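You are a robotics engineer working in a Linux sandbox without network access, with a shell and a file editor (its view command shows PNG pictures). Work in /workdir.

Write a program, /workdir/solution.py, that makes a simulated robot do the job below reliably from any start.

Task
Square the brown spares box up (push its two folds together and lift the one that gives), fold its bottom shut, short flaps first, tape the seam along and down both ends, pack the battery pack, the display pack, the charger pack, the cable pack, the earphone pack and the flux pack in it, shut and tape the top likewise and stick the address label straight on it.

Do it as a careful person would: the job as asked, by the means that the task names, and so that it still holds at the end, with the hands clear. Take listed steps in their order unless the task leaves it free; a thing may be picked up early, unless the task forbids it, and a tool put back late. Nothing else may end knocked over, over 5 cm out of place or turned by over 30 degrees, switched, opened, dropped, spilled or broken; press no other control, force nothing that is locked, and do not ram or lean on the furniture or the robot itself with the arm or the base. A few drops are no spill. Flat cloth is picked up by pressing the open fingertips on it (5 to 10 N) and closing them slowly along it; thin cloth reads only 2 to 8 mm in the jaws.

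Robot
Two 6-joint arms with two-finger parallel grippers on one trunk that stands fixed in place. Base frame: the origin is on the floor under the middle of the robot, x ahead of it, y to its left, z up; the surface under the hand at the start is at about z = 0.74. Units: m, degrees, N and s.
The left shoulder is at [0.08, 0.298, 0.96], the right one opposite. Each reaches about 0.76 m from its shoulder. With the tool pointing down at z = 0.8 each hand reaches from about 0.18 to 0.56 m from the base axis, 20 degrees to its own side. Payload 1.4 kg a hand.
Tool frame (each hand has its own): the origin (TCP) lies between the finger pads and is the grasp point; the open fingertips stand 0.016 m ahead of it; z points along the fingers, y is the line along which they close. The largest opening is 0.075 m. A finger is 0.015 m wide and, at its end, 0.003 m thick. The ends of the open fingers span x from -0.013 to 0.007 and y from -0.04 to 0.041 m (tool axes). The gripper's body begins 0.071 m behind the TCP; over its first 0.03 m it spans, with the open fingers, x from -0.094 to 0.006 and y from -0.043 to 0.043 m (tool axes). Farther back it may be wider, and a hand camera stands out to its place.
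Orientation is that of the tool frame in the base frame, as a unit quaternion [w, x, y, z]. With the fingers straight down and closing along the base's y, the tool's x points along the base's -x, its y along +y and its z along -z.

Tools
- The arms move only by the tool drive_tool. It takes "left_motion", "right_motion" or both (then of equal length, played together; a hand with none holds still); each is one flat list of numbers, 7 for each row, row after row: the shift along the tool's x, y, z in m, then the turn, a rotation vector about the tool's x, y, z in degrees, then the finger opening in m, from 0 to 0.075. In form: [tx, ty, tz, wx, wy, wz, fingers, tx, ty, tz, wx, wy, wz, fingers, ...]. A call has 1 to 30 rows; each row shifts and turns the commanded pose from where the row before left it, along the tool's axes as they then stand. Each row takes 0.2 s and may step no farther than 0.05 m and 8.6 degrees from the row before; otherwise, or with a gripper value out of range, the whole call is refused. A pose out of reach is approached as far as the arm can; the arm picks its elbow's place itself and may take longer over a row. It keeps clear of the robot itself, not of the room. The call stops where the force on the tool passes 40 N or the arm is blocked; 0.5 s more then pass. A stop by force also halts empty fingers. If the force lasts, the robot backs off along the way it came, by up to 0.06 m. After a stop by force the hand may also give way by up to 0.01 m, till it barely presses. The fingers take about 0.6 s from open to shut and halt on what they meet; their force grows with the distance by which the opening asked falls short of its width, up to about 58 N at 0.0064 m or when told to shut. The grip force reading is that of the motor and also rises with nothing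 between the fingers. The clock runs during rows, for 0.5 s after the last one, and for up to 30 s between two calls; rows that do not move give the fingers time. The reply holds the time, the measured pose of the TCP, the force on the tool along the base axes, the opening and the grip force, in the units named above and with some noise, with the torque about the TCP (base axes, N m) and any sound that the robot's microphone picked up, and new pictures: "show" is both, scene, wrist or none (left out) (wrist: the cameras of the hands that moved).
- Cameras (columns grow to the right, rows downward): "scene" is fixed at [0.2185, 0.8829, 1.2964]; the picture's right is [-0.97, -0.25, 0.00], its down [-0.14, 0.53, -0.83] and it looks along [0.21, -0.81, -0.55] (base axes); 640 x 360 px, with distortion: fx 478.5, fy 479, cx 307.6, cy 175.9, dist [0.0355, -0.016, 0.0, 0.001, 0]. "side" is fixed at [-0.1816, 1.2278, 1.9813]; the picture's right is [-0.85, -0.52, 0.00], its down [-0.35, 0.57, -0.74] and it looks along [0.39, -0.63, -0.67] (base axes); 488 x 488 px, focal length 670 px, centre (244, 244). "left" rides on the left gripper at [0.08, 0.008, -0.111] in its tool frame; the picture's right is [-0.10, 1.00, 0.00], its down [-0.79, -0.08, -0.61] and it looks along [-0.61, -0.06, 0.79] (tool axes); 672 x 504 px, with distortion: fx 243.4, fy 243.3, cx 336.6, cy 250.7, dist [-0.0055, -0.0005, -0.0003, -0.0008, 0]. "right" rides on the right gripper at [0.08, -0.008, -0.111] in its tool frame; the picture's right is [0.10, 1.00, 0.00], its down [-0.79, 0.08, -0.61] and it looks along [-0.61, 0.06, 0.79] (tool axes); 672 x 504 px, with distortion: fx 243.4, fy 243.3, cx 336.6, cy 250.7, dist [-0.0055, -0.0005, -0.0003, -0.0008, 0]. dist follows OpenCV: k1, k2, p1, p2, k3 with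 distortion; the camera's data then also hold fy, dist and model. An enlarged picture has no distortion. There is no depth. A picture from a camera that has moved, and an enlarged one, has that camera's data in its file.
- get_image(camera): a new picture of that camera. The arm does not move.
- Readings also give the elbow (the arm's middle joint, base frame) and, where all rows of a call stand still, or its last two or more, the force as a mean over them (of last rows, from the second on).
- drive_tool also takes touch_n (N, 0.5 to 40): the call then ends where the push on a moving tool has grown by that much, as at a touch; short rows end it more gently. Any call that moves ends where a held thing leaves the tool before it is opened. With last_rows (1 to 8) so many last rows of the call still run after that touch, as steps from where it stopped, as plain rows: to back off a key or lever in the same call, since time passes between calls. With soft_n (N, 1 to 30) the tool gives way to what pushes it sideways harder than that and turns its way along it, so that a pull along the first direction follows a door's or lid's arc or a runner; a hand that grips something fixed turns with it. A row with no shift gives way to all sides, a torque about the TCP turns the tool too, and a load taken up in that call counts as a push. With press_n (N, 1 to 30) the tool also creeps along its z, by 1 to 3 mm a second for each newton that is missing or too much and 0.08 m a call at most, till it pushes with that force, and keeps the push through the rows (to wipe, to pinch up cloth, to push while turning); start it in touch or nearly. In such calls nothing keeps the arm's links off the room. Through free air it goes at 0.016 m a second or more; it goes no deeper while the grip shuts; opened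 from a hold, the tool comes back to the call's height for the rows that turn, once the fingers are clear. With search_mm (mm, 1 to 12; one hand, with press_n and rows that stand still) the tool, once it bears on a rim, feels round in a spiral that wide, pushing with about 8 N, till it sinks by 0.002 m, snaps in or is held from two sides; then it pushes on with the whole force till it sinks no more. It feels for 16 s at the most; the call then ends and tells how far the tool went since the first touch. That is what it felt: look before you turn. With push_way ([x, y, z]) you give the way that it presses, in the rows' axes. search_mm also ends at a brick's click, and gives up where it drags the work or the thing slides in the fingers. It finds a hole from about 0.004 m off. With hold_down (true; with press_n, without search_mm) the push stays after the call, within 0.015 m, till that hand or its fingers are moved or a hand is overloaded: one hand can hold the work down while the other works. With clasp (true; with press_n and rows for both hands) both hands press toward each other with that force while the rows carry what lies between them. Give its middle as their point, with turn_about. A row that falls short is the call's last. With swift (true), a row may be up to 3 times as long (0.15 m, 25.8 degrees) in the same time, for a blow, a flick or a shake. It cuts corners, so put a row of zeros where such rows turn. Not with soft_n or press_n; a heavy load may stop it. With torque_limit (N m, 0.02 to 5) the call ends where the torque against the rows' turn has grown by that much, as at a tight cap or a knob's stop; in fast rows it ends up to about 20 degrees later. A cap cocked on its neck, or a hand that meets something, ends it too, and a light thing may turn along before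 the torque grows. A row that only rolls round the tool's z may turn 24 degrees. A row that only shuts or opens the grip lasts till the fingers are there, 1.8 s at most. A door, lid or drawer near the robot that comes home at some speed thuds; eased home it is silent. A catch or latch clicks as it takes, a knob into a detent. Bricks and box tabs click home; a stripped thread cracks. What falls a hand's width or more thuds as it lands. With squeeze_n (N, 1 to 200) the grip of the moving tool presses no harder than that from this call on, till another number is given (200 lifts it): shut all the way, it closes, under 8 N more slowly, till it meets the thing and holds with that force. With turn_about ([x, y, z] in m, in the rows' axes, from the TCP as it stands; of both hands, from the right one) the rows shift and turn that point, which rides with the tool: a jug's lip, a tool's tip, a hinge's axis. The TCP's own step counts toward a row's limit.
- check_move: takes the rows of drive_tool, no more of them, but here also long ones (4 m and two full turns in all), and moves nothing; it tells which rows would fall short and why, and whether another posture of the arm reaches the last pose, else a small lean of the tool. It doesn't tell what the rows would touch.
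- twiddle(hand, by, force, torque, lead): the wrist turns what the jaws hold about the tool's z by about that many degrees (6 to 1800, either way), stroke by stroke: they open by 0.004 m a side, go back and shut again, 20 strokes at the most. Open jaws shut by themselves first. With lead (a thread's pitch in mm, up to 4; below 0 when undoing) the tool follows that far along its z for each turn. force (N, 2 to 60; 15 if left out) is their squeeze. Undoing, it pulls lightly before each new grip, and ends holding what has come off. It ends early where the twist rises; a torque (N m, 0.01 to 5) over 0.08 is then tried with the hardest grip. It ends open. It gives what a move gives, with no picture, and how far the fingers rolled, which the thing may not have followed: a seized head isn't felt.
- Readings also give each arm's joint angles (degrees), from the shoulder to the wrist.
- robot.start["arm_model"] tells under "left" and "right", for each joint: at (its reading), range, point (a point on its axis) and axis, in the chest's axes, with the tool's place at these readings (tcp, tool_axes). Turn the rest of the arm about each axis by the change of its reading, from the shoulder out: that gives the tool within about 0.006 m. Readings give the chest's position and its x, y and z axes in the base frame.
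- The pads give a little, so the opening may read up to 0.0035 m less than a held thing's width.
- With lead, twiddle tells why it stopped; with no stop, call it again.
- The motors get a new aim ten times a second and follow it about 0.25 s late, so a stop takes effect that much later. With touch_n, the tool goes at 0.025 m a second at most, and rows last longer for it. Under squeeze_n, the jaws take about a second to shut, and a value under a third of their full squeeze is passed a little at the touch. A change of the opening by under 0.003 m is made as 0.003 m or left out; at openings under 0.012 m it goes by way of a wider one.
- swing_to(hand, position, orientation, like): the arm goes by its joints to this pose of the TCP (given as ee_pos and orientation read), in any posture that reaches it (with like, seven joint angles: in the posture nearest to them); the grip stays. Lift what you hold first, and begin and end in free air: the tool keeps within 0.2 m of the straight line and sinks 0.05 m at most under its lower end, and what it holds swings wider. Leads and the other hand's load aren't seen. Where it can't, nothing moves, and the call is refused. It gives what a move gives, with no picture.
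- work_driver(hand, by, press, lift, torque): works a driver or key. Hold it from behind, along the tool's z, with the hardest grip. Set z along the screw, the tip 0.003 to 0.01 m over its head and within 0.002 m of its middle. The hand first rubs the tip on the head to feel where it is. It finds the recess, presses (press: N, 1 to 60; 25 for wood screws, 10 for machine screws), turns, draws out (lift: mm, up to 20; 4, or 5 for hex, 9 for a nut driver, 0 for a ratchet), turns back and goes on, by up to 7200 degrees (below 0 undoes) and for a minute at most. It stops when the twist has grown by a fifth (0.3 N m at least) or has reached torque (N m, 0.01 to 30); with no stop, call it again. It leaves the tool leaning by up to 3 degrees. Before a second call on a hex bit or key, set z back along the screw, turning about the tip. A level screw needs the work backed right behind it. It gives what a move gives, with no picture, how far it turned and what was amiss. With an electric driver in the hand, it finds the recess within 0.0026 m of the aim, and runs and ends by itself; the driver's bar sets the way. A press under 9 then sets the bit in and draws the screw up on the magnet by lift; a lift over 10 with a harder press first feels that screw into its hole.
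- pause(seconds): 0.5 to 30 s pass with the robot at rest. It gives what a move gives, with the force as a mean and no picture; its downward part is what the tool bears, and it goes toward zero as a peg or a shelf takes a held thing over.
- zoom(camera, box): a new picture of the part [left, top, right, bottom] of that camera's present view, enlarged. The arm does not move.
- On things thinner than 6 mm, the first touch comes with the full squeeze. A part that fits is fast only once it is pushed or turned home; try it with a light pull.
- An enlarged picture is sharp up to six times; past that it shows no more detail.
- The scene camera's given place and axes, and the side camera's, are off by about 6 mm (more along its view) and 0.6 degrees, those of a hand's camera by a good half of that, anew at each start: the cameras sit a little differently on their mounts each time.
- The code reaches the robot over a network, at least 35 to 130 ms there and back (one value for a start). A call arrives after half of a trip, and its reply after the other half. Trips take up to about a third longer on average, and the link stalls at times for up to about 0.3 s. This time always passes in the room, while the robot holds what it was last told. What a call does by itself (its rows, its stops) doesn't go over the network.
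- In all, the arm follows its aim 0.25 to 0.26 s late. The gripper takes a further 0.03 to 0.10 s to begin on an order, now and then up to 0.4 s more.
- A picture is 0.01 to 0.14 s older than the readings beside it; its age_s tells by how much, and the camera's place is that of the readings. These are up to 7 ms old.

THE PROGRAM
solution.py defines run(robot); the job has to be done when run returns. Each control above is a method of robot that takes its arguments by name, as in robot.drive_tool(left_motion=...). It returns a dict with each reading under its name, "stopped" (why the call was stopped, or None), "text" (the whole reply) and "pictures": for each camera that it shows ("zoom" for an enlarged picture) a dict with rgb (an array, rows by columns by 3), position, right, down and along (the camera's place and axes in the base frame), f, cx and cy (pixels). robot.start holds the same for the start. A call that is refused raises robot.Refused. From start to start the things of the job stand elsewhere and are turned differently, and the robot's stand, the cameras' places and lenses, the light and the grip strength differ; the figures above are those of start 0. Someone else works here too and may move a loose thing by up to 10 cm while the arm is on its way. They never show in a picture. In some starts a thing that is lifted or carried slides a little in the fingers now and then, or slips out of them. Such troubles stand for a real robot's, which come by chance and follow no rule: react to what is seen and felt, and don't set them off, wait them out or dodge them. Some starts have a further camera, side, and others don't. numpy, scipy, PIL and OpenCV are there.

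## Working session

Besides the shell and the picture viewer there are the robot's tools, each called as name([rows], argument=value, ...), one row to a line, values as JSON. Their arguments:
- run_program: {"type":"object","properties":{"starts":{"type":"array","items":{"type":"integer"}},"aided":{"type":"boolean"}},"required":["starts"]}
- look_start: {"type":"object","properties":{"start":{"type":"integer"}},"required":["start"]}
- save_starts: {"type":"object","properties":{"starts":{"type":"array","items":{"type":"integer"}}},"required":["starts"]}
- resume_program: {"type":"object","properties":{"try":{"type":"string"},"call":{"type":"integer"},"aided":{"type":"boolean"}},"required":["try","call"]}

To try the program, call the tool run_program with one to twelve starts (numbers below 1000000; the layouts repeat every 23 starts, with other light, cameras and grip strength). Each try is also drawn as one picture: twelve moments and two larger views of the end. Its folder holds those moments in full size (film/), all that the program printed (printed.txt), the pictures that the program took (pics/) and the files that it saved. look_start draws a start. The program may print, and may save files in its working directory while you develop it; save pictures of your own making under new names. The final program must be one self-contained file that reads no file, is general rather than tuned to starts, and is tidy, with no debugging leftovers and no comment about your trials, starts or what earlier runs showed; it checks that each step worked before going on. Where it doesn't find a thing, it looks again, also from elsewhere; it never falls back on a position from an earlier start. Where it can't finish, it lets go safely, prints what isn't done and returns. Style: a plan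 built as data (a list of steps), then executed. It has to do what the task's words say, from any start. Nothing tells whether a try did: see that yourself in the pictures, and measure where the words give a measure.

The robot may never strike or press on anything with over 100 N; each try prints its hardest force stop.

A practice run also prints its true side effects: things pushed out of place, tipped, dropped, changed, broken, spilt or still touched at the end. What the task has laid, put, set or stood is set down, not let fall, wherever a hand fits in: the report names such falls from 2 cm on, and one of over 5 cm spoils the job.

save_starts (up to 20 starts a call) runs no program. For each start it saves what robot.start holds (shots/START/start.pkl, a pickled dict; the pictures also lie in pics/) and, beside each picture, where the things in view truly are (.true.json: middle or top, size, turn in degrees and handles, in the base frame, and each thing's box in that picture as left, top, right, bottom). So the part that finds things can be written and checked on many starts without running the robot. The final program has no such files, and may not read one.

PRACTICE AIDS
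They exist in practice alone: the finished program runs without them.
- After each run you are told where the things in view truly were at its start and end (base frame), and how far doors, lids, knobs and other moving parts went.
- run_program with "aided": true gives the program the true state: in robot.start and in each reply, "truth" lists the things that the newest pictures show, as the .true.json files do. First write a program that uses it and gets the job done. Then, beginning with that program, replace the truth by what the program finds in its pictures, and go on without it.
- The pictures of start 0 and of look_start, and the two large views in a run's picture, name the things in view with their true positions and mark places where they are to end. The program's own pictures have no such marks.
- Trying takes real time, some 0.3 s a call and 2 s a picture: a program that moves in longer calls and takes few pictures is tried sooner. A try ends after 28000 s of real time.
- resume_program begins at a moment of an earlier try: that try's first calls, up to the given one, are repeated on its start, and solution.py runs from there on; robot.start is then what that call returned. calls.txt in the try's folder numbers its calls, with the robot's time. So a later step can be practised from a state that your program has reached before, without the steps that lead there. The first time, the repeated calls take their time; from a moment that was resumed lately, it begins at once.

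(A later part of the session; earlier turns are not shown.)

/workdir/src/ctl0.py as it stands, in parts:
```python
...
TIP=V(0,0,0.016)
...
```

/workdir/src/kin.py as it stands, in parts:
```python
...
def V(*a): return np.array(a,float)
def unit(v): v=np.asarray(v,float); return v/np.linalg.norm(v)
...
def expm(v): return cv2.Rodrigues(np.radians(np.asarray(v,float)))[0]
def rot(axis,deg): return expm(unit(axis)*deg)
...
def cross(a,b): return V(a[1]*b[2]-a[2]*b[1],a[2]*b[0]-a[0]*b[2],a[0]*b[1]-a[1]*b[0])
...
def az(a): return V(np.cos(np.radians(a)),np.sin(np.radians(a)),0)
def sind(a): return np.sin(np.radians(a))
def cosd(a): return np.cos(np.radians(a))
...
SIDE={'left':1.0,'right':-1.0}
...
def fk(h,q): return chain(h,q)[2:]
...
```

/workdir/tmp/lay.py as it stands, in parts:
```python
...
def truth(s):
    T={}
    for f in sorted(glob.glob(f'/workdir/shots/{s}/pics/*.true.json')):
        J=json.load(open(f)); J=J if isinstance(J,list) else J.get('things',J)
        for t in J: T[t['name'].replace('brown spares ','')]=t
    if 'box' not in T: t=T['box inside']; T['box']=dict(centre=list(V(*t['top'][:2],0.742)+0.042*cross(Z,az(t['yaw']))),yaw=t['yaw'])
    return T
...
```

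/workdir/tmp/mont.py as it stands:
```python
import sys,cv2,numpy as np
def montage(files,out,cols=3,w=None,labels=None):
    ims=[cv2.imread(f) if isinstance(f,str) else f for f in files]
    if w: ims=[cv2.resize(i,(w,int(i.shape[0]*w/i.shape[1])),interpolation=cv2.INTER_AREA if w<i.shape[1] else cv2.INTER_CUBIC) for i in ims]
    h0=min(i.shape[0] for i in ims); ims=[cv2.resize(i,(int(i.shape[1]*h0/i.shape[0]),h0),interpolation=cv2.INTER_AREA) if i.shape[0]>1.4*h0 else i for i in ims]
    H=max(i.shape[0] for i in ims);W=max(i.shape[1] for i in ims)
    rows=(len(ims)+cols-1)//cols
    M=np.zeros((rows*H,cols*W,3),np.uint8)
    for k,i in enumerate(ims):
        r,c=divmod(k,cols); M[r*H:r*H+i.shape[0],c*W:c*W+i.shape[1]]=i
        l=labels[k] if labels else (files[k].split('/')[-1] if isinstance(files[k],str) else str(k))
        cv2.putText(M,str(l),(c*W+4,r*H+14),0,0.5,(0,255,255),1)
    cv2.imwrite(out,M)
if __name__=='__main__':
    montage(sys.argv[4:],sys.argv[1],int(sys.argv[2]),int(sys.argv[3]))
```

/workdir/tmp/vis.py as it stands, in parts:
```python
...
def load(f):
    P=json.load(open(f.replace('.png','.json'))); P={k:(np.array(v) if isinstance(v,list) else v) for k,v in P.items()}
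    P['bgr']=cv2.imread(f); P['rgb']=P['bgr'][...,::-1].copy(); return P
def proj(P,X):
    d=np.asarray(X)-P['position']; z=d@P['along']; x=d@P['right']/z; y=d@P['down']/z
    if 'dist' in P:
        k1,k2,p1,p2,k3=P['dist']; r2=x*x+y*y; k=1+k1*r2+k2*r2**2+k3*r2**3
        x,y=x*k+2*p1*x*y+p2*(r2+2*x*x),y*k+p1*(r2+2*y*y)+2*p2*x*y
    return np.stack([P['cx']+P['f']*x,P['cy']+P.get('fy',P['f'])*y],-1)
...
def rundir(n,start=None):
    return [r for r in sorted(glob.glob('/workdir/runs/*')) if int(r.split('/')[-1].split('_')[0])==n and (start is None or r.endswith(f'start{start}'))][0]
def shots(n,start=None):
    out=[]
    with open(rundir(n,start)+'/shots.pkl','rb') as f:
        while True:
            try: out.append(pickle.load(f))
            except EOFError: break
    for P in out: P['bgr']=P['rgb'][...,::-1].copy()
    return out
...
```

resume_program(try="053_start12", call=360, aided=true)

```text
start 12: the program ran to its end; ended at 809 s after 109 calls; force stops 0; side effects: none; picture: runs/057_start12/film.png
truly, at the start (base frame, m): brown spares box middle [0.317, 0.166, 0.742], turned -85.0 degrees; battery pack middle [0.385, 0.516, 0.751], turned 157.0 degrees; brown spares box inside top [0.275, 0.163, 0.818], turned -85.0 degrees; display pack middle [0.605, 0.454, 0.752], turned -148.0 degrees; charger pack middle [0.411, 0.372, 0.758], turned 83.0 degrees; cable pack middle [0.555, 0.154, 0.754], turned -22.0 degrees; earphone pack middle [0.569, 0.302, 0.755], turned 152.0 degrees; flux pack middle [0.527, 0.069, 0.756], turned 2.0 degrees; address label middle [0.509, -0.354, 0.815], turned -93.0 degrees; brown spares box left bottom flap middle [0.232, 0.194, 0.748], turned to 0.0 degrees (shut 90.0, open 0.0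); brown spares box left wall middle [0.314, 0.201, 0.748], turned to 2.0 degrees (shut 90.0, open 0.0); brown spares box front bottom flap middle [0.231, 0.159, 0.742], turned to 0.0 degrees (shut 90.0, open 0.0); brown spares box left top flap middle [0.396, 0.209, 0.748], turned to 0.0 degrees (shut 90.0, open 0.0); label feeder middle [0.535, -0.355, 0.777], turned -93.0 degrees; brown spares box front top flap middle [0.403, 0.174, 0.742], turned to 0.0 degrees (shut 90.0, open 0.0); red tape gun middle [0.489, -0.195, 0.769], turned 7.0 degrees
truly, at the end (base frame, m): brown spares box middle [0.488, 0.022, 0.79], turned -69.0 degrees; battery pack middle [0.385, 0.516, 0.751], turned 157.0 degrees; display pack middle [0.605, 0.454, 0.752], turned -148.0 degrees; charger pack middle [0.412, 0.375, 0.758], turned 83.0 degrees; cable pack middle [0.555, 0.154, 0.754], turned -22.0 degrees; earphone pack middle [0.569, 0.302, 0.755], turned 152.0 degrees; flux pack middle [0.527, 0.069, 0.756], turned 2.0 degrees; address label middle [0.509, -0.354, 0.815], turned -93.0 degrees; brown spares box left top flap middle [0.393, 0.062, 0.832], turned to 94.0 degrees (shut 90.0, open 0.0); brown spares box right top flap middle [0.442, -0.077, 0.832], turned to 93.5 degrees (shut 90.0, open 0.0); brown spares box back top flap middle [0.346, -0.038, 0.876], turned to -1.4 degrees (shut 90.0, open 0.0); brown spares box left wall middle [0.378, 0.097, 0.79], turned to 87.4 degrees (shut 90.0, open 0.0); brown spares box right wall middle [0.457, -0.113, 0.79], turned to 87.4 degrees (shut 90.0, open 0.0); brown spares box front top flap middle [0.488, 0.022, 0.877], turned to -0.4 degrees (shut 90.0, open 0.0); brown spares box back wall middle [0.347, -0.038, 0.79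], turned to 92.6 degrees (shut 90.0, open 0.0); brown spares box right bottom flap middle [0.442, -0.077, 0.746], turned to 89.7 degrees (shut 90.0, open 0.0)
truly, parts that move: brown spares box left bottom flap turns from 90 (shut) to 0 (open) degrees: 0 at the start, 0 to 90.5 on the way, 90.4 at the end; brown spares box left wall turns from 90 (shut) to 0 (open) degrees: 2 at the start, 2 to 87.5 on the way, 87.4 at the end; brown spares box front bottom flap turns from 90 (shut) to 0 (open) degrees: 0 at the start, 0 to 90.3 on the way, 90.3 at the end; brown spares box left top flap turns from 90 (shut) to 0 (open) degrees: 0 at the start, 0 to 153.5 on the way, 94 at the end; brown spares box front top flap turns from 90 (shut) to 0 (open) degrees: 0 at the start, -0.4 to 1 on the way, -0.4 at the end; brown spares box right top flap turns from 90 (shut) to 0 (open) degrees: 1.3 at the start, 1.3 to 145 on the way, 93.5 at the end; brown spares box right wall turns from 90 (shut) to 0 (open) degrees: 87.5 at the start, 87.4 to 87.5 on the way, 87.4 at the end; brown spares box right bottom flap turns from 90 (shut) to 0 (open) degrees: 90 at the start, 89.7 to 90 on the way, 89.7 at the end
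   box [0.462, -0.002, 0.79] -81.0 90 th [87.5] RB=90
110 0.5 [102.6, 116.9] [102.8, 122.0] [56.0, 65.9] [56.0, 65.9]
110 3 [117.0, 123.6] [117.9, 124.6] [68.0, 73.2] [68.0, 73.2]
110 10 [121.5, 125.6] [122.1, 125.9] [73.3, 75.9] [73.3, 75.9]
110 30 [124.8, 123.6] [125.5, 124.1] [75.6, 75.9] [75.6, 75.9]
110 90 [126.1, 123.3] [126.7, 124.0] [76.4, 75.9] [76.4, 75.9]
110 0.5 [126.8, 123.8] [129.3, 124.2] [77.1, 75.9] [77.1, 75.9]
110 0.5 [130.6, 120.2] [131.4, 121.2] [78.3, 75.9] [78.3, 75.9]
110 0.5 [129.5, 118.7] [129.6, 119.8] [78.3, 75.9] [78.3, 75.9]
125 3 [149.3, 134.6] [150.5, 134.8] [88.9, 80.5] [88.9, 80.5]
125 30 [153.1, 129.2] [153.2, 130.1] [93.5, 90.4] [93.5, 90.4]
140 3 [152.9, 141.2] [152.8, 141.3] [93.7, 92.2] [93.7, 92.2]
140 30 [153.5, 142.2] [153.4, 145.0] [94.0, 93.5] [94.0, 93.5]
```

```bash
cd /workdir
python3 - <<'E'
exec(open('/workdir/tmp/vis.py').read())
montage([f'shots/{s}/pics/000_scene.png' for s in range(23)],'tmp/m.png',4,400,[str(s) for s in range(23)])
for s in range(0,23,2):
    P=load(f'shots/{s}/pics/000_scene.png'); print(s,P['position'].round(2),P['along'].round(2),round(P['f']),P['dist'])
E
cat exp/cal.py | head -40
```

```text
0 [0.22 0.88 1.3 ] [ 0.21 -0.81 -0.55] 478 [ 0.0355 -0.016   0.      0.001   0.    ]
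2 [-0.04  0.83  1.13] [ 0.58 -0.76 -0.29] 488 [ 0.0355 -0.016   0.      0.001   0.    ]
4 [-0.17  0.87  1.2 ] [ 0.58 -0.72 -0.39] 488 [ 0.0355 -0.016   0.      0.001   0.    ]
6 [0.28 0.93 1.06] [ 0.15 -0.96 -0.25] 488 [ 0.0355 -0.016   0.      0.001   0.    ]
8 [0.67 1.32 1.19] [-0.27 -0.92 -0.27] 488 [ 0.0355 -0.016   0.      0.001   0.    ]
10 [-0.28  0.77  1.22] [ 0.66 -0.63 -0.41] 488 [ 0.0355 -0.016   0.      0.001   0.    ]
12 [0.31 1.04 1.08] [ 0.07 -0.95 -0.3 ] 488 [ 0.0355 -0.016   0.      0.001   0.    ]
14 [0.22 1.09 1.19] [ 0.17 -0.9  -0.4 ] 488 [ 0.0355 -0.016   0.      0.001   0.    ]
16 [0.21 1.21 1.33] [ 0.18 -0.9  -0.41] 488 [ 0.0355 -0.016   0.      0.001   0.    ]
18 [0.74 0.99 1.22] [-0.42 -0.81 -0.42] 487 [ 0.0355 -0.016   0.      0.001   0.    ]
20 [-0.18  1.17  1.21] [ 0.44 -0.84 -0.3 ] 488 [ 0.0355 -0.016   0.      0.001   0.    ]
22 [-0.37  1.47  1.22] [ 0.49 -0.84 -0.22] 488 [ 0.0355 -0.016   0.      0.001   0.    ]
def run(robot):
    b=B(robot); rng=np.random.default_rng(1)
    t=b.T['box']; c=V(*t['centre']); u=az(t['yaw']); v=cross(Z,u)
    pts=np.array([c+a*u+w*v for a in(-0.11,0.0,0.15,0.26) for w in(-0.125,0.125)]+[c-0.11*u,c+0.26*u])
    for h in SIDE:
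        o='left' if h=='right' else 'right'; sg=SIDE[h]
        b.swing(**{o:V(-25,-10,95,80,90,0)})
        Q=[]
        while len(Q)<22:
            q=rng.uniform([10,-20,30,-30,45,-110],[85,70,140,86,135,110]); pp,_,p,R=chain(h,q)
            cam=p+R@V(0.08,0,-0.111)
            if not(0.87<p[2]<1.2 and 0.22<p[0]<0.55 and cam[2]>0.92 and cam[0]>0.2 and sg*p[1]>-0.15 and pp[3][2]>1.0): continue
            d=pts-cam; z=d@(R@V(-0.61,-0.06*sg,0.79)); x=d@(R@V(-0.1*sg,1,0))/z*243; y=d@(R@V(-0.79,-0.08*sg,-0.61))/z*243
            ok=(z>0)&(abs(x)<325)&(abs(y)<240)&((y<-20)|(abs(x)>165))
            if ok.sum()>=8: Q.append(q)
        while Q:
            k=int(np.argmin([np.abs(q-b.want[h]).sum() for q in Q])); q=Q.pop(k)
            b.swing(**{h:q}); e=b.q(h)-q; b.call('get_image',camera=h)
            if len(Q)%7==0: print(h,e.round(2),(b.q(h)-q).round(2))
        b.swing(**{h:V(-25,-10,95,80,90,0)})
    b.call('get_image',camera='scene')
```

View /workdir/tmp/m.png

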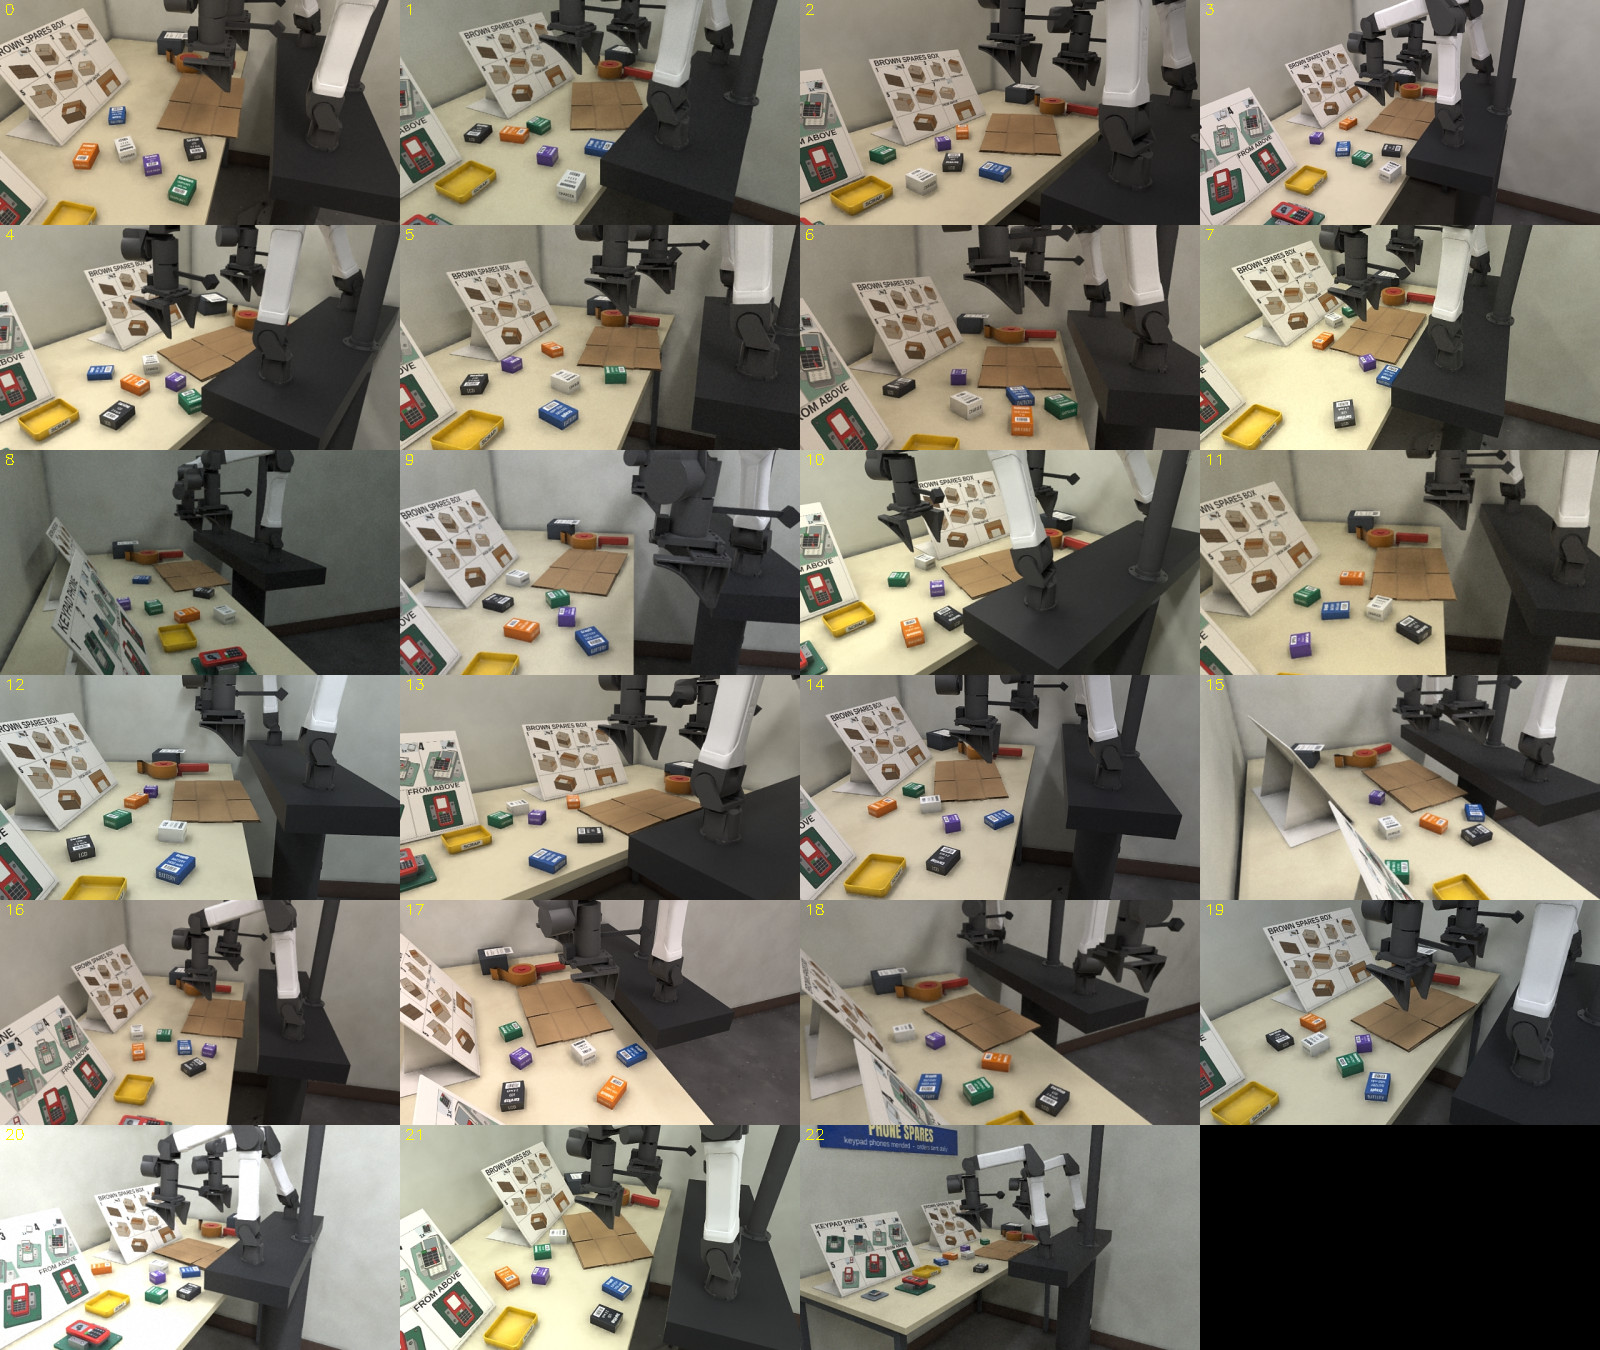

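```bash
cd /workdir && python3 - <<'E'
exec(open('/workdir/tmp/lay.py').read().split("if __name__")[0])
montage([f'shots/{s}/pics/000_{h}.png' for s in (0,4,8,9,15,20) for h in ('left','right')],'tmp/m.png',4,400,[f'{s}{h}' for s in (0,4,8,9,15,20) for h in 'lr'])
for s in range(23):
    T=truth(s); t=T['box']; c=V(*t['centre']); u=az(t['yaw']); v=cross(Z,u); out=f'{s:2d}'
    for h in ('left','right'):
        P=load(f'shots/{s}/pics/000_{h}.png'); im=P['rgb'].astype(float)
        g=np.array([c+a*u+b*v for a in np.linspace(-.08,.23,30) for b in np.linspace(-.09,.09,20)]); uv=proj(P,g).round().astype(int)
        ok=(uv[:,0]>0)&(uv[:,0]<671)&(uv[:,1]>0)&(uv[:,1]<215); 
        f=lambda px:(lambda m:f'{m[1]:4.0f}{100*np.log(m[0]/m[1]):4.0f}{100*np.log(m[1]/m[2]):4.0f} |')(np.median(px,0))
        out+=(f(im[uv[ok,1],uv[ok,0]]) if ok.sum()>20 else ' '*13+'|')
        px=im[:260].reshape(-1,3); out+=f(px[px[:,1]>np.percentile(px[:,1],85)-1]); out+=f(im[440:500,300:400].reshape(-1,3))+'|'
    print(out)
print({k:v for k,v in P.items() if k not in('rgb','bgr')})
E
```

```text
 0 100  22  36 | 219   4  17 |  40   0   5 ||  98  18  34 | 143   1  18 |  37  -3   0 ||
 1  98  30  37 | 195  11  18 |  38   8   5 || 108  27  38 | 196   9  19 |  45   4   7 ||
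 2 106  26  36 | 205   8  17 |  36   5   3 ||             | 180   9  18 |  29   3   7 ||
 3 110  29  33 | 218  11  16 |  37  10   3 || 123  19  27 | 227   2  10 |  50   0  -6 ||
 4 121  20  34 | 224   3  16 |  42  -2   2 || 128  24  37 | 212   6  19 |  40   2   5 ||
 5 107  23  34 | 213   5  15 |  45   2   0 || 122  21  34 | 206   4  15 |  51   0   2 ||
 6 101  27  38 | 200   9  19 |  49   6   4 || 101  35  41 | 174  16  22 |  41  12  10 ||
 7 124  22  43 | 232   3  24 |  36   0  12 || 114  24  42 | 177   7  21 |  33   6  10 ||
 8 125  20  36 | 219   2  17 |  44  -2   2 || 118  20  33 | 190   3  15 |  37  -3   0 ||
 9             | 207  -2  10 |  37  -6  -5 ||             | 162   5  15 |  41   0   0 ||
10 110  27  40 | 200   9  20 |  38   5   5 || 105  26  42 | 169   9  22 |  28   4  11 ||
11 108  22  38 | 201   4  20 |  40   0   8 ||  99  24  41 | 125   5  17 |  38   3   8 ||
12 123  20  32 | 225   2  14 |  50   0   0 || 108  25  36 | 164   8  17 |  39   3   5 ||
13             | 199  -2  11 |  46  -7  -4 ||             | 161  10  18 |  37  10   3 ||
14 109  25  39 | 194   6  21 |  38   3   5 ||             | 166  10  24 |  33   6  13 ||
15 106  23  35 | 221   5  16 |  50   4   4 || 116  23  35 | 204   7  15 |  49   4   4 ||
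16 112  26  36 | 229   6  18 |  48   6   4 || 129  24  35 | 241   5  16 |  47   4   4 ||
17 123  26  33 | 238   7  14 |  49   4   0 || 122  22  32 | 200   5  12 |  44   2  -4 ||
18             | 204   2  13 |  44  -2  -2 ||  85  20  32 | 142   4  15 |  36   0  -3 ||
19  98  18  31 | 200   1  12 |  46  -4  -2 || 120  18  29 | 189   0  12 |  50  -4  -4 ||
20  85  23  33 | 178   5  14 |  39   0   0 || 102  16  29 | 171  -1  10 |  52  -6  -4 ||
21 123  26  42 | 221   9  22 |  45   6   9 || 144  19  37 | 223   4  19 |  58   0   5 ||
22             | 209   2  15 |  50  -2   0 || 109  23  35 | 168   6  16 |  46   2   0 ||
{'position': array([ 0.2277, -0.1295,  1.0654]), 'right': array([-0.1069,  0.9942,  0.0107]), 'down': array([0.7898, 0.0784, 0.6083]), 'along': array([ 0.604 ,  0.0735, -0.7936]), 'f': 243.4, 'cx': 336.6, 'cy': 250.7, 'fy': 243.3, 'dist': array([-0.0055, -0.0005, -0.0003, -0.0008,  0.    ]), 'model': 'radial', 'age_s': 0.028}
```

View /workdir/tmp/m.png

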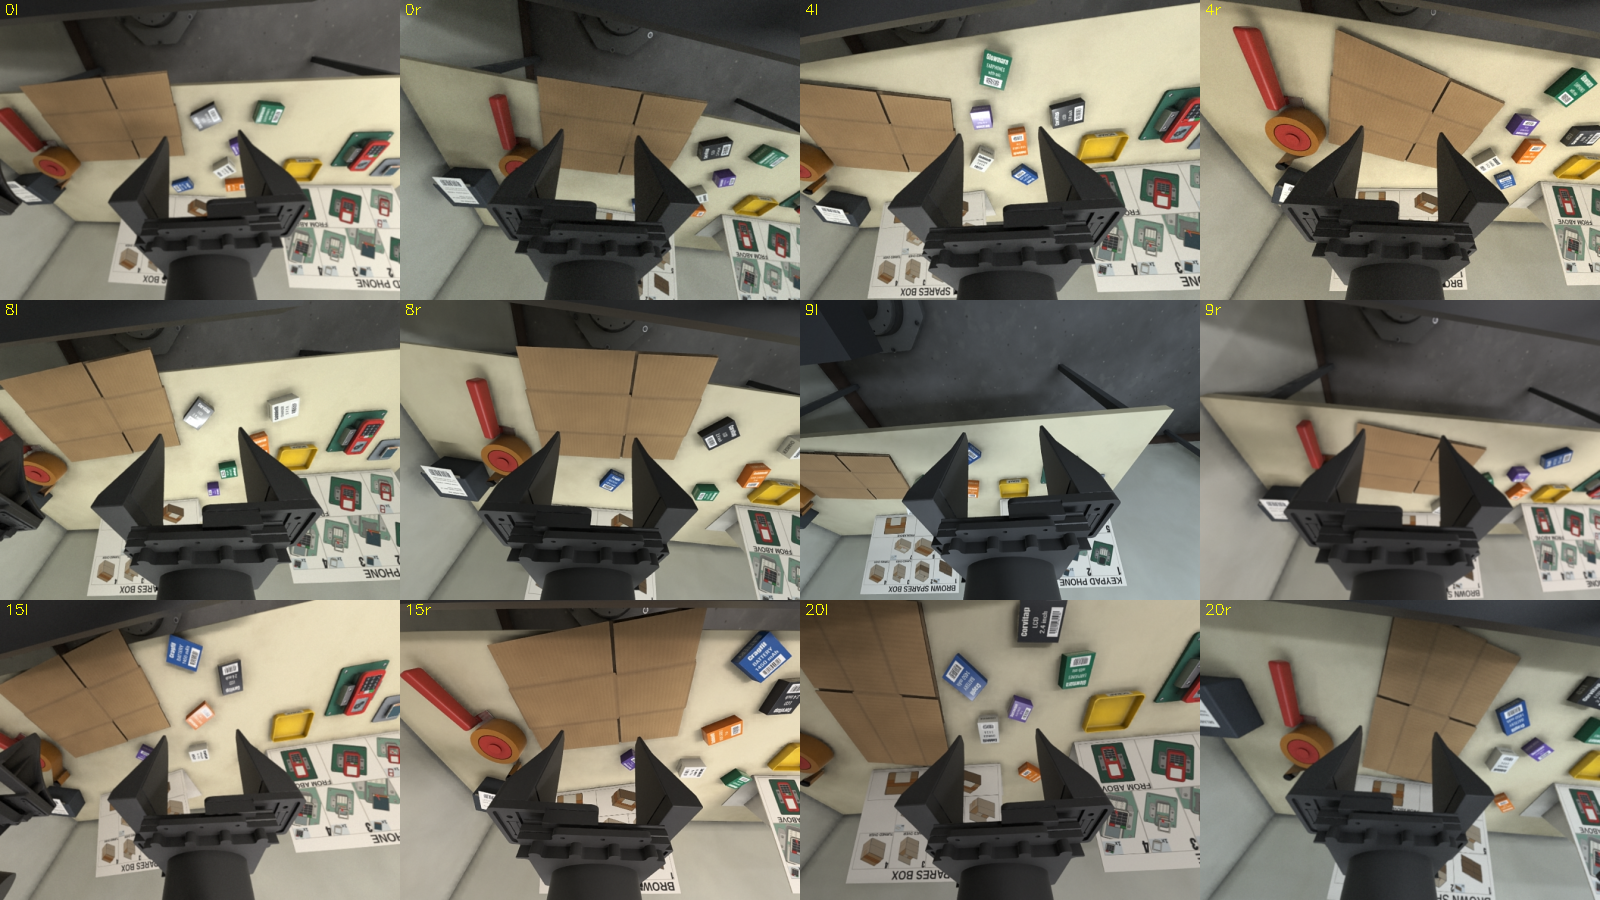

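```bash
cd /workdir && python3 - <<'E'
exec(open('/workdir/tmp/lay.py').read().split("if __name__")[0])
S=shots(11); print(len(S),[ (P['cam'],P['n']) for P in S][:3],S[0].keys())
import json
# geometry of a standing box from the truth
for run in (29,57):
    st=[json.loads(l) for l in open(rundir(run)+'/state.jsonl')][-1]; T=st['T']
    for k,t in T.items():
        if k.startswith('box'): print(k,{a:b for a,b in t.items() if a not in('name','box','moves','shut_open','handles')})
    print()
T=truth(3); t=T['box']; c=V(*t['centre']); u=az(t['yaw']); v=cross(Z,u)
E
```

```text
45 [('left', 3), ('left', 5), ('left', 7)] dict_keys(['position', 'right', 'down', 'along', 'f', 'cx', 'cy', 'fy', 'dist', 'model', 'age_s', 'rgb', 'cam', 'n', 'q', 'aim', 'g', 'truth', 'bgr'])
box {'centre': [0.332, -0.007, 0.864], 'size': [0.22, 0.096, 0.004], 'yaw': -67.0, 'tilt': 90, 'foot_top_z': [0.816, 0.912]}
box left bottom flap {'centre': [0.367, 0.113, 0.941], 'axis': [0.89, 0.45, 0.0], 'pivot': [0.357, 0.131, 0.908], 'now': 32.0}
box right bottom flap {'centre': [0.435, -0.058, 0.941], 'axis': [-0.89, -0.45, 0.0], 'pivot': [0.444, -0.076, 0.908], 'now': 31.2}
box left wall {'centre': [0.357, 0.131, 0.864], 'axis': [0.0, 0.0, 1.0], 'pivot': [0.425, 0.163, 0.864], 'now': 94.2}
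box back bottom flap {'centre': [0.47, 0.063, 0.95], 'axis': [0.39, -0.92, 0.0], 'pivot': [0.469, 0.062, 0.912], 'now': -1.5}
box right wall {'centre': [0.444, -0.075, 0.864], 'axis': [0.0, 0.0, 1.0], 'pivot': [0.376, -0.108, 0.864], 'now': 94.2}
box front bottom flap {'centre': [0.331, -0.008, 0.95], 'axis': [-0.39, 0.92, 0.0], 'pivot': [0.332, -0.007, 0.912], 'now': -1.5}
box back wall {'centre': [0.469, 0.062, 0.864], 'axis': [0.0, 0.0, 1.0], 'pivot': [0.51, -0.04, 0.864], 'now': 85.8}
box left top flap {'centre': [0.358, 0.13, 0.782], 'axis': [-0.89, -0.45, 0.0], 'pivot': [0.357, 0.131, 0.82], 'now': 1.3}

box {'centre': [0.488, 0.022, 0.79], 'size': [0.22, 0.096, 0.004], 'yaw': -69.0, 'tilt': 90, 'foot_top_z': [0.742, 0.838]}
box right top flap {'centre': [0.442, -0.077, 0.832], 'axis': [-0.92, -0.39, 0.0], 'pivot': [0.457, -0.112, 0.834], 'now': 93.5}
box left top flap {'centre': [0.393, 0.062, 0.832], 'axis': [0.92, 0.39, 0.0], 'pivot': [0.378, 0.097, 0.834], 'now': 94.0}
box right wall {'centre': [0.457, -0.113, 0.79], 'axis': [0.0, 0.0, -1.0], 'pivot': [0.526, -0.081, 0.79], 'now': 87.4}
box back top flap {'centre': [0.346, -0.038, 0.876], 'axis': [-0.35, 0.94, 0.0], 'pivot': [0.347, -0.038, 0.838], 'now': -1.4}
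box front top flap {'centre': [0.488, 0.022, 0.877], 'axis': [0.35, -0.94, 0.0], 'pivot': [0.488, 0.022, 0.838], 'now': -0.4}
box left wall {'centre': [0.378, 0.097, 0.79], 'axis': [0.0, 0.0, -1.0], 'pivot': [0.31, 0.066, 0.79], 'now': 87.4}
box right bottom flap {'centre': [0.44, -0.079, 0.746], 'axis': [0.92, 0.38, 0.0], 'pivot': [0.454, -0.114, 0.746], 'now': 89.7}
box back wall {'centre': [0.347, -0.038, 0.79], 'axis': [0.0, 0.0, -1.0], 'pivot': [0.388, -0.14, 0.79], 'now': 92.6}
box left bottom flap {'centre': [0.393, 0.062, 0.746], 'axis': [-0.92, -0.39, 0.0], 'pivot': [0.378, 0.097, 0.746], 'now': 90.4}
box inside {'top': [0.403, -0.009, 0.748], 'size': [0.208, 0.138], 'yaw': -76.0}
box back bottom flap {'centre': [0.381, -0.025, 0.742], 'axis': [0.34, -0.94, 0.0], 'pivot': [0.345, -0.038, 0.742], 'now': 89.9}
```

```bash
cd /workdir
cat > src/see0.py <<'E'
LENGTH,WIDTH,HALF,FLAP,BOARD,TABLE=0.22,0.15,0.048,0.075,0.004,0.74
CUBE=np.array([[i,j,k] for i in(0,1) for j in(0,1) for k in(0,1)],float)
def block(corner,a,b,c): return corner+CUBE@np.array([a,b,c])
def tube(shear,flaps):
    """walls and flaps; x along the length, y across, z toward the end that the first four flaps belong to"""
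    w=V(cosd(shear),sind(shear),0); x=X*LENGTH/2; y=w*WIDTH/2
    corners=[-x-y,x-y,x+y,-x+y]; out=[]
    for k in range(4):
        p,q=corners[k],corners[(k+1)%4]; e=unit(q-p); n=cross(e,Z); h=HALF-BOARD*(k%2); slot=0.001+0.003*(k%2)
        out.append(block(p-h*Z,q-p,n*BOARD,2*h*Z))
        for s,a in((1,flaps[k]),(-1,flaps[4+k])):
            d=s*Z*cosd(a)-n*sind(a); m=n*cosd(a)+s*Z*sind(a)
            out.append(block(p+slot*e+s*h*Z+(n-m)*BOARD/2,q-p-2*slot*e,m*BOARD,d*(FLAP+0.001)))
    return np.array(out)
def lying(x,y,yaw,shear):
    u=az(yaw); return tube(shear,[0]*8)@np.array([u,Z,cross(u,Z)])+V(x,y,TABLE+BOARD+WIDTH/2*sind(shear))
class View:
    def __init__(s,P,g):
        s.rgb=P['rgb'].astype(np.float32); s.p=np.array(P['position']); s.R=np.column_stack([P['right'],P['down'],P['along']])
        s.K=np.array([[P['f'],0,P['cx']],[0,P.get('fy',P['f']),P['cy']],[0,0,1]]); s.dist=np.array(P.get('dist',[0]*5),float)
        grey=np.median(s.rgb[440:500,300:400].reshape(-1,3)+1,0); s.rgb*=grey[1]/grey
        L=np.log(cv2.GaussianBlur(s.rgb,(0,0),0.8)+4); s.a=L[...,0]-L[...,1]; s.b=L[...,1]-L[...,2]
        k=g/0.075; half=[(10+68*k,195),(100+90*k,320),(110+85*k,365),(160,430),(100,504)]
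        s.clear=np.ones(s.a.shape,np.float32); cv2.fillPoly(s.clear,[np.array([(340+x,y) for x,y in half]+[(340-x,y) for x,y in half[::-1]],np.int32)],0)
    def project(s,pts,shift=np.zeros(6)):
        d=(pts-s.p-shift[3:])@(expm(shift[:3])@s.R); z=np.maximum(d[...,2],0.02); x,y=d[...,0]/z,d[...,1]/z
        k1,k2,p1,p2,_=s.dist; r=np.minimum(x*x+y*y,4); k=1+k1*r+k2*r*r
        return np.stack([s.K[0,2]+s.K[0,0]*(x*k+2*p1*x*y+p2*(r+2*x*x)),s.K[1,2]+s.K[1,1]*(y*k+p1*(r+2*y*y)+2*p2*x*y)],-1)
def brown(w):
    t=w.a+w.b; return np.clip((t-0.27)/0.15,0,1)*np.clip((w.a-0.06)/0.07,0,1)*np.clip((1.25-t)/0.2,0,1)
def sample(im,xy): return cv2.remap(im,xy[...,0].astype(np.float32),xy[...,1].astype(np.float32),cv2.INTER_LINEAR)
def outline(w,px,step=7):
    """points on the outline of projected convex solids, as mixes of two corners, with their normals"""
    mask=np.zeros((1008,1344),np.uint8); I=[];J=[];T=[];N=[]; n=px.shape[1]
    for k,p in enumerate(px):
        hull=cv2.convexHull(p.astype(np.float32),returnPoints=False)[:,0]
        cv2.fillConvexPoly(mask,np.round(np.clip(p[hull],-3000,3000)*16).astype(np.int32),1,shift=3)
        for i,j in zip(hull,np.roll(hull,-1)):
            d=p[j]-p[i]; l=np.hypot(*d); m=int(min(l,700)/step)
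            if m: I+=[k*n+i]*m; J+=[k*n+j]*m; T+=list((np.arange(m)+0.5)/m); N+=[(d[1]/l,-d[0]/l)]*m
    I,J,T,N=np.array(I,int),np.array(J,int),np.array(T)[:,None],np.array(N).reshape(-1,2); f=px.reshape(-1,2); at=f[I]*(1-T)+f[J]*T
    inside=lambda d:sample(mask,(at+d*N)[None]*2)[0]>0
    ok=~inside(1.2)&~inside(5)&inside(-4)&(sample(w.clear,at[None])[0]>0.99)&(at>6).all(1)&(at<(665,497)).all(1)
    return I[ok],J[ok],T[ok],N[ok],at[ok]
def seek(w,member,at,N,reach):
    """how far along each normal the thing's colour ends, and how sure that is"""
    s=np.arange(-reach-4,reach+4.1,0.5); xy=at[:,None]+s[None,:,None]*N[:,None]; side=N[:,None,::-1]*(1,-1)*1.5
    get=lambda im:(sample(im,xy)+sample(im,xy+side)+sample(im,xy-side))/3
    m=get(member); clear=sample(w.clear,xy); rgb=get(w.rgb)
    band=cv2.blur(m,(6,1)); score=np.roll(band,5,1)*(1-np.roll(band,-5,1))*np.roll(clear,-6,1)*np.roll(clear,6,1)
    score=(score*np.exp(-0.25*(s/reach)**2))[:,8:-8]; k=score.argmax(1)+8
    g=np.sum((np.roll(rgb,1,1)-np.roll(rgb,-1,1))**2,2); idx=np.arange(len(s))
    k=(g*(np.abs(idx-k[:,None])<=4)).argmax(1); g=g*(np.abs(idx-k[:,None])<=2)+1e-6
    return (g*s).sum(1)/g.sum(1),score.max(1)
def align(views,model,x0,sigma,colour,reaches=(24,14,8,4,3,3),loose=V(2.5,2.5,2.5,.005,.005,.005),shifts=None):
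    x0=np.array(x0,float); n=len(x0); scale=np.concatenate([sigma]+[loose]*len(views)); mean=np.concatenate([x0,np.zeros(6*len(views))])
    z=np.zeros(len(mean)); members=[colour(w) for w in views]
    if shifts is not None: z[n:]=np.ravel(shifts)/scale[n:]
    def pixels(z):
        x=mean+z*scale; solids=model(*x[:n]); return [w.project(solids,x[n+6*i:n+6*i+6]) for i,w in enumerate(views)]
    for reach in reaches:
        found=[]
        for w,m,px in zip(views,members,pixels(z)):
            I,J,T,N,at=outline(w,px); d,sure=seek(w,m,at,N,reach); found.append((I,J,T,N,(at*N).sum(1)+d,sure))
        def miss(z): return np.concatenate([((px.reshape(-1,2)[I]*(1-T)+px.reshape(-1,2)[J]*T)*N).sum(1)-goal for px,(I,J,T,N,goal,_) in zip(pixels(z),found)])
        sure=np.concatenate([f[5] for f in found])>0.35; r=miss(z); A=np.array([miss(z+1e-3*e)-r for e in np.eye(len(z))]).T*1e3; dz=np.zeros(len(z))
        for k in range(8):
            e=r+A@dz; c=max(reach*0.8**k/2,0.7); wt=sure/(1+(e/c)**2)**2/(10+reach**2/4)
            dz=-np.linalg.solve(A.T@(A*wt[:,None])+np.eye(len(z)),A.T@(wt*r)+z)
        z=z+dz
    x=mean+z*scale; good=sure&(np.abs(r+A@dz)<1.5)
    return x[:n],x[n:].reshape(-1,6),good.mean(),good.sum(),np.std((r+A@dz)[good])
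def draw(w,solids,shift):
    im=np.clip(w.rgb[...,::-1],0,255).astype(np.uint8).copy()
    for p in outline(w,w.project(solids,shift),3)[4]: im[int(round(p[1])),int(round(p[0]))]=(255,255,0)
    return im
E
cat > tmp/c1.py <<'E'
exec(open('/workdir/tmp/lay.py').read().split("if __name__")[0]); exec(open('/workdir/src/see0.py').read())
import time
S=[P for P in shots(11) if P['cam'] in SIDE]; t=truth(0)['box']; c=V(*t['centre'])+0.075*az(t['yaw']); D=[]; ims=[]
for P in S:
    h=P['cam']; w=View(P,P['g'][h]); t0=time.time()
    x,sh,q,n,sd=align([w],lying,[c[0],c[1],t['yaw'],2],V(1e-5,1e-5,1e-3,1e-3),brown,loose=V(3,3,3,.015,.015,.015),reaches=(24,20,14,8,4,3,3))
    p,R=fk(h,P['q'][h]); E=expm(sh[0,:3]); tp=w.p+sh[0,3:]+E@(p+R@TIP-w.p)-(p+R@TIP)
    print(h[0],P['q'][h].round(),'rot(tool)',(sh[0,:3]@R).round(1),'cam',(sh[0,3:]*1000).round(),'tip',(tp*1000).round(),f'{q:.2f} {n} {sd:.2f} {time.time()-t0:.2f}')
    D.append((h,P['q'][h],sh[0],q)); ims.append(draw(w,lying(*x),sh[0]))
cv2.imwrite('tmp/m.png',np.hstack([ims[3],ims[30]]))
E
python3 tmp/c1.py
```

```text
Traceback (most recent call last):
  File "/workdir/tmp/c1.py", line 7, in <module>
    p,R=fk(h,P['q'][h]); E=expm(sh[0,:3]); tp=w.p+sh[0,3:]+E@(p+R@TIP-w.p)-(p+R@TIP)
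                                                                  ^^^
NameError: name 'TIP' is not defined
```

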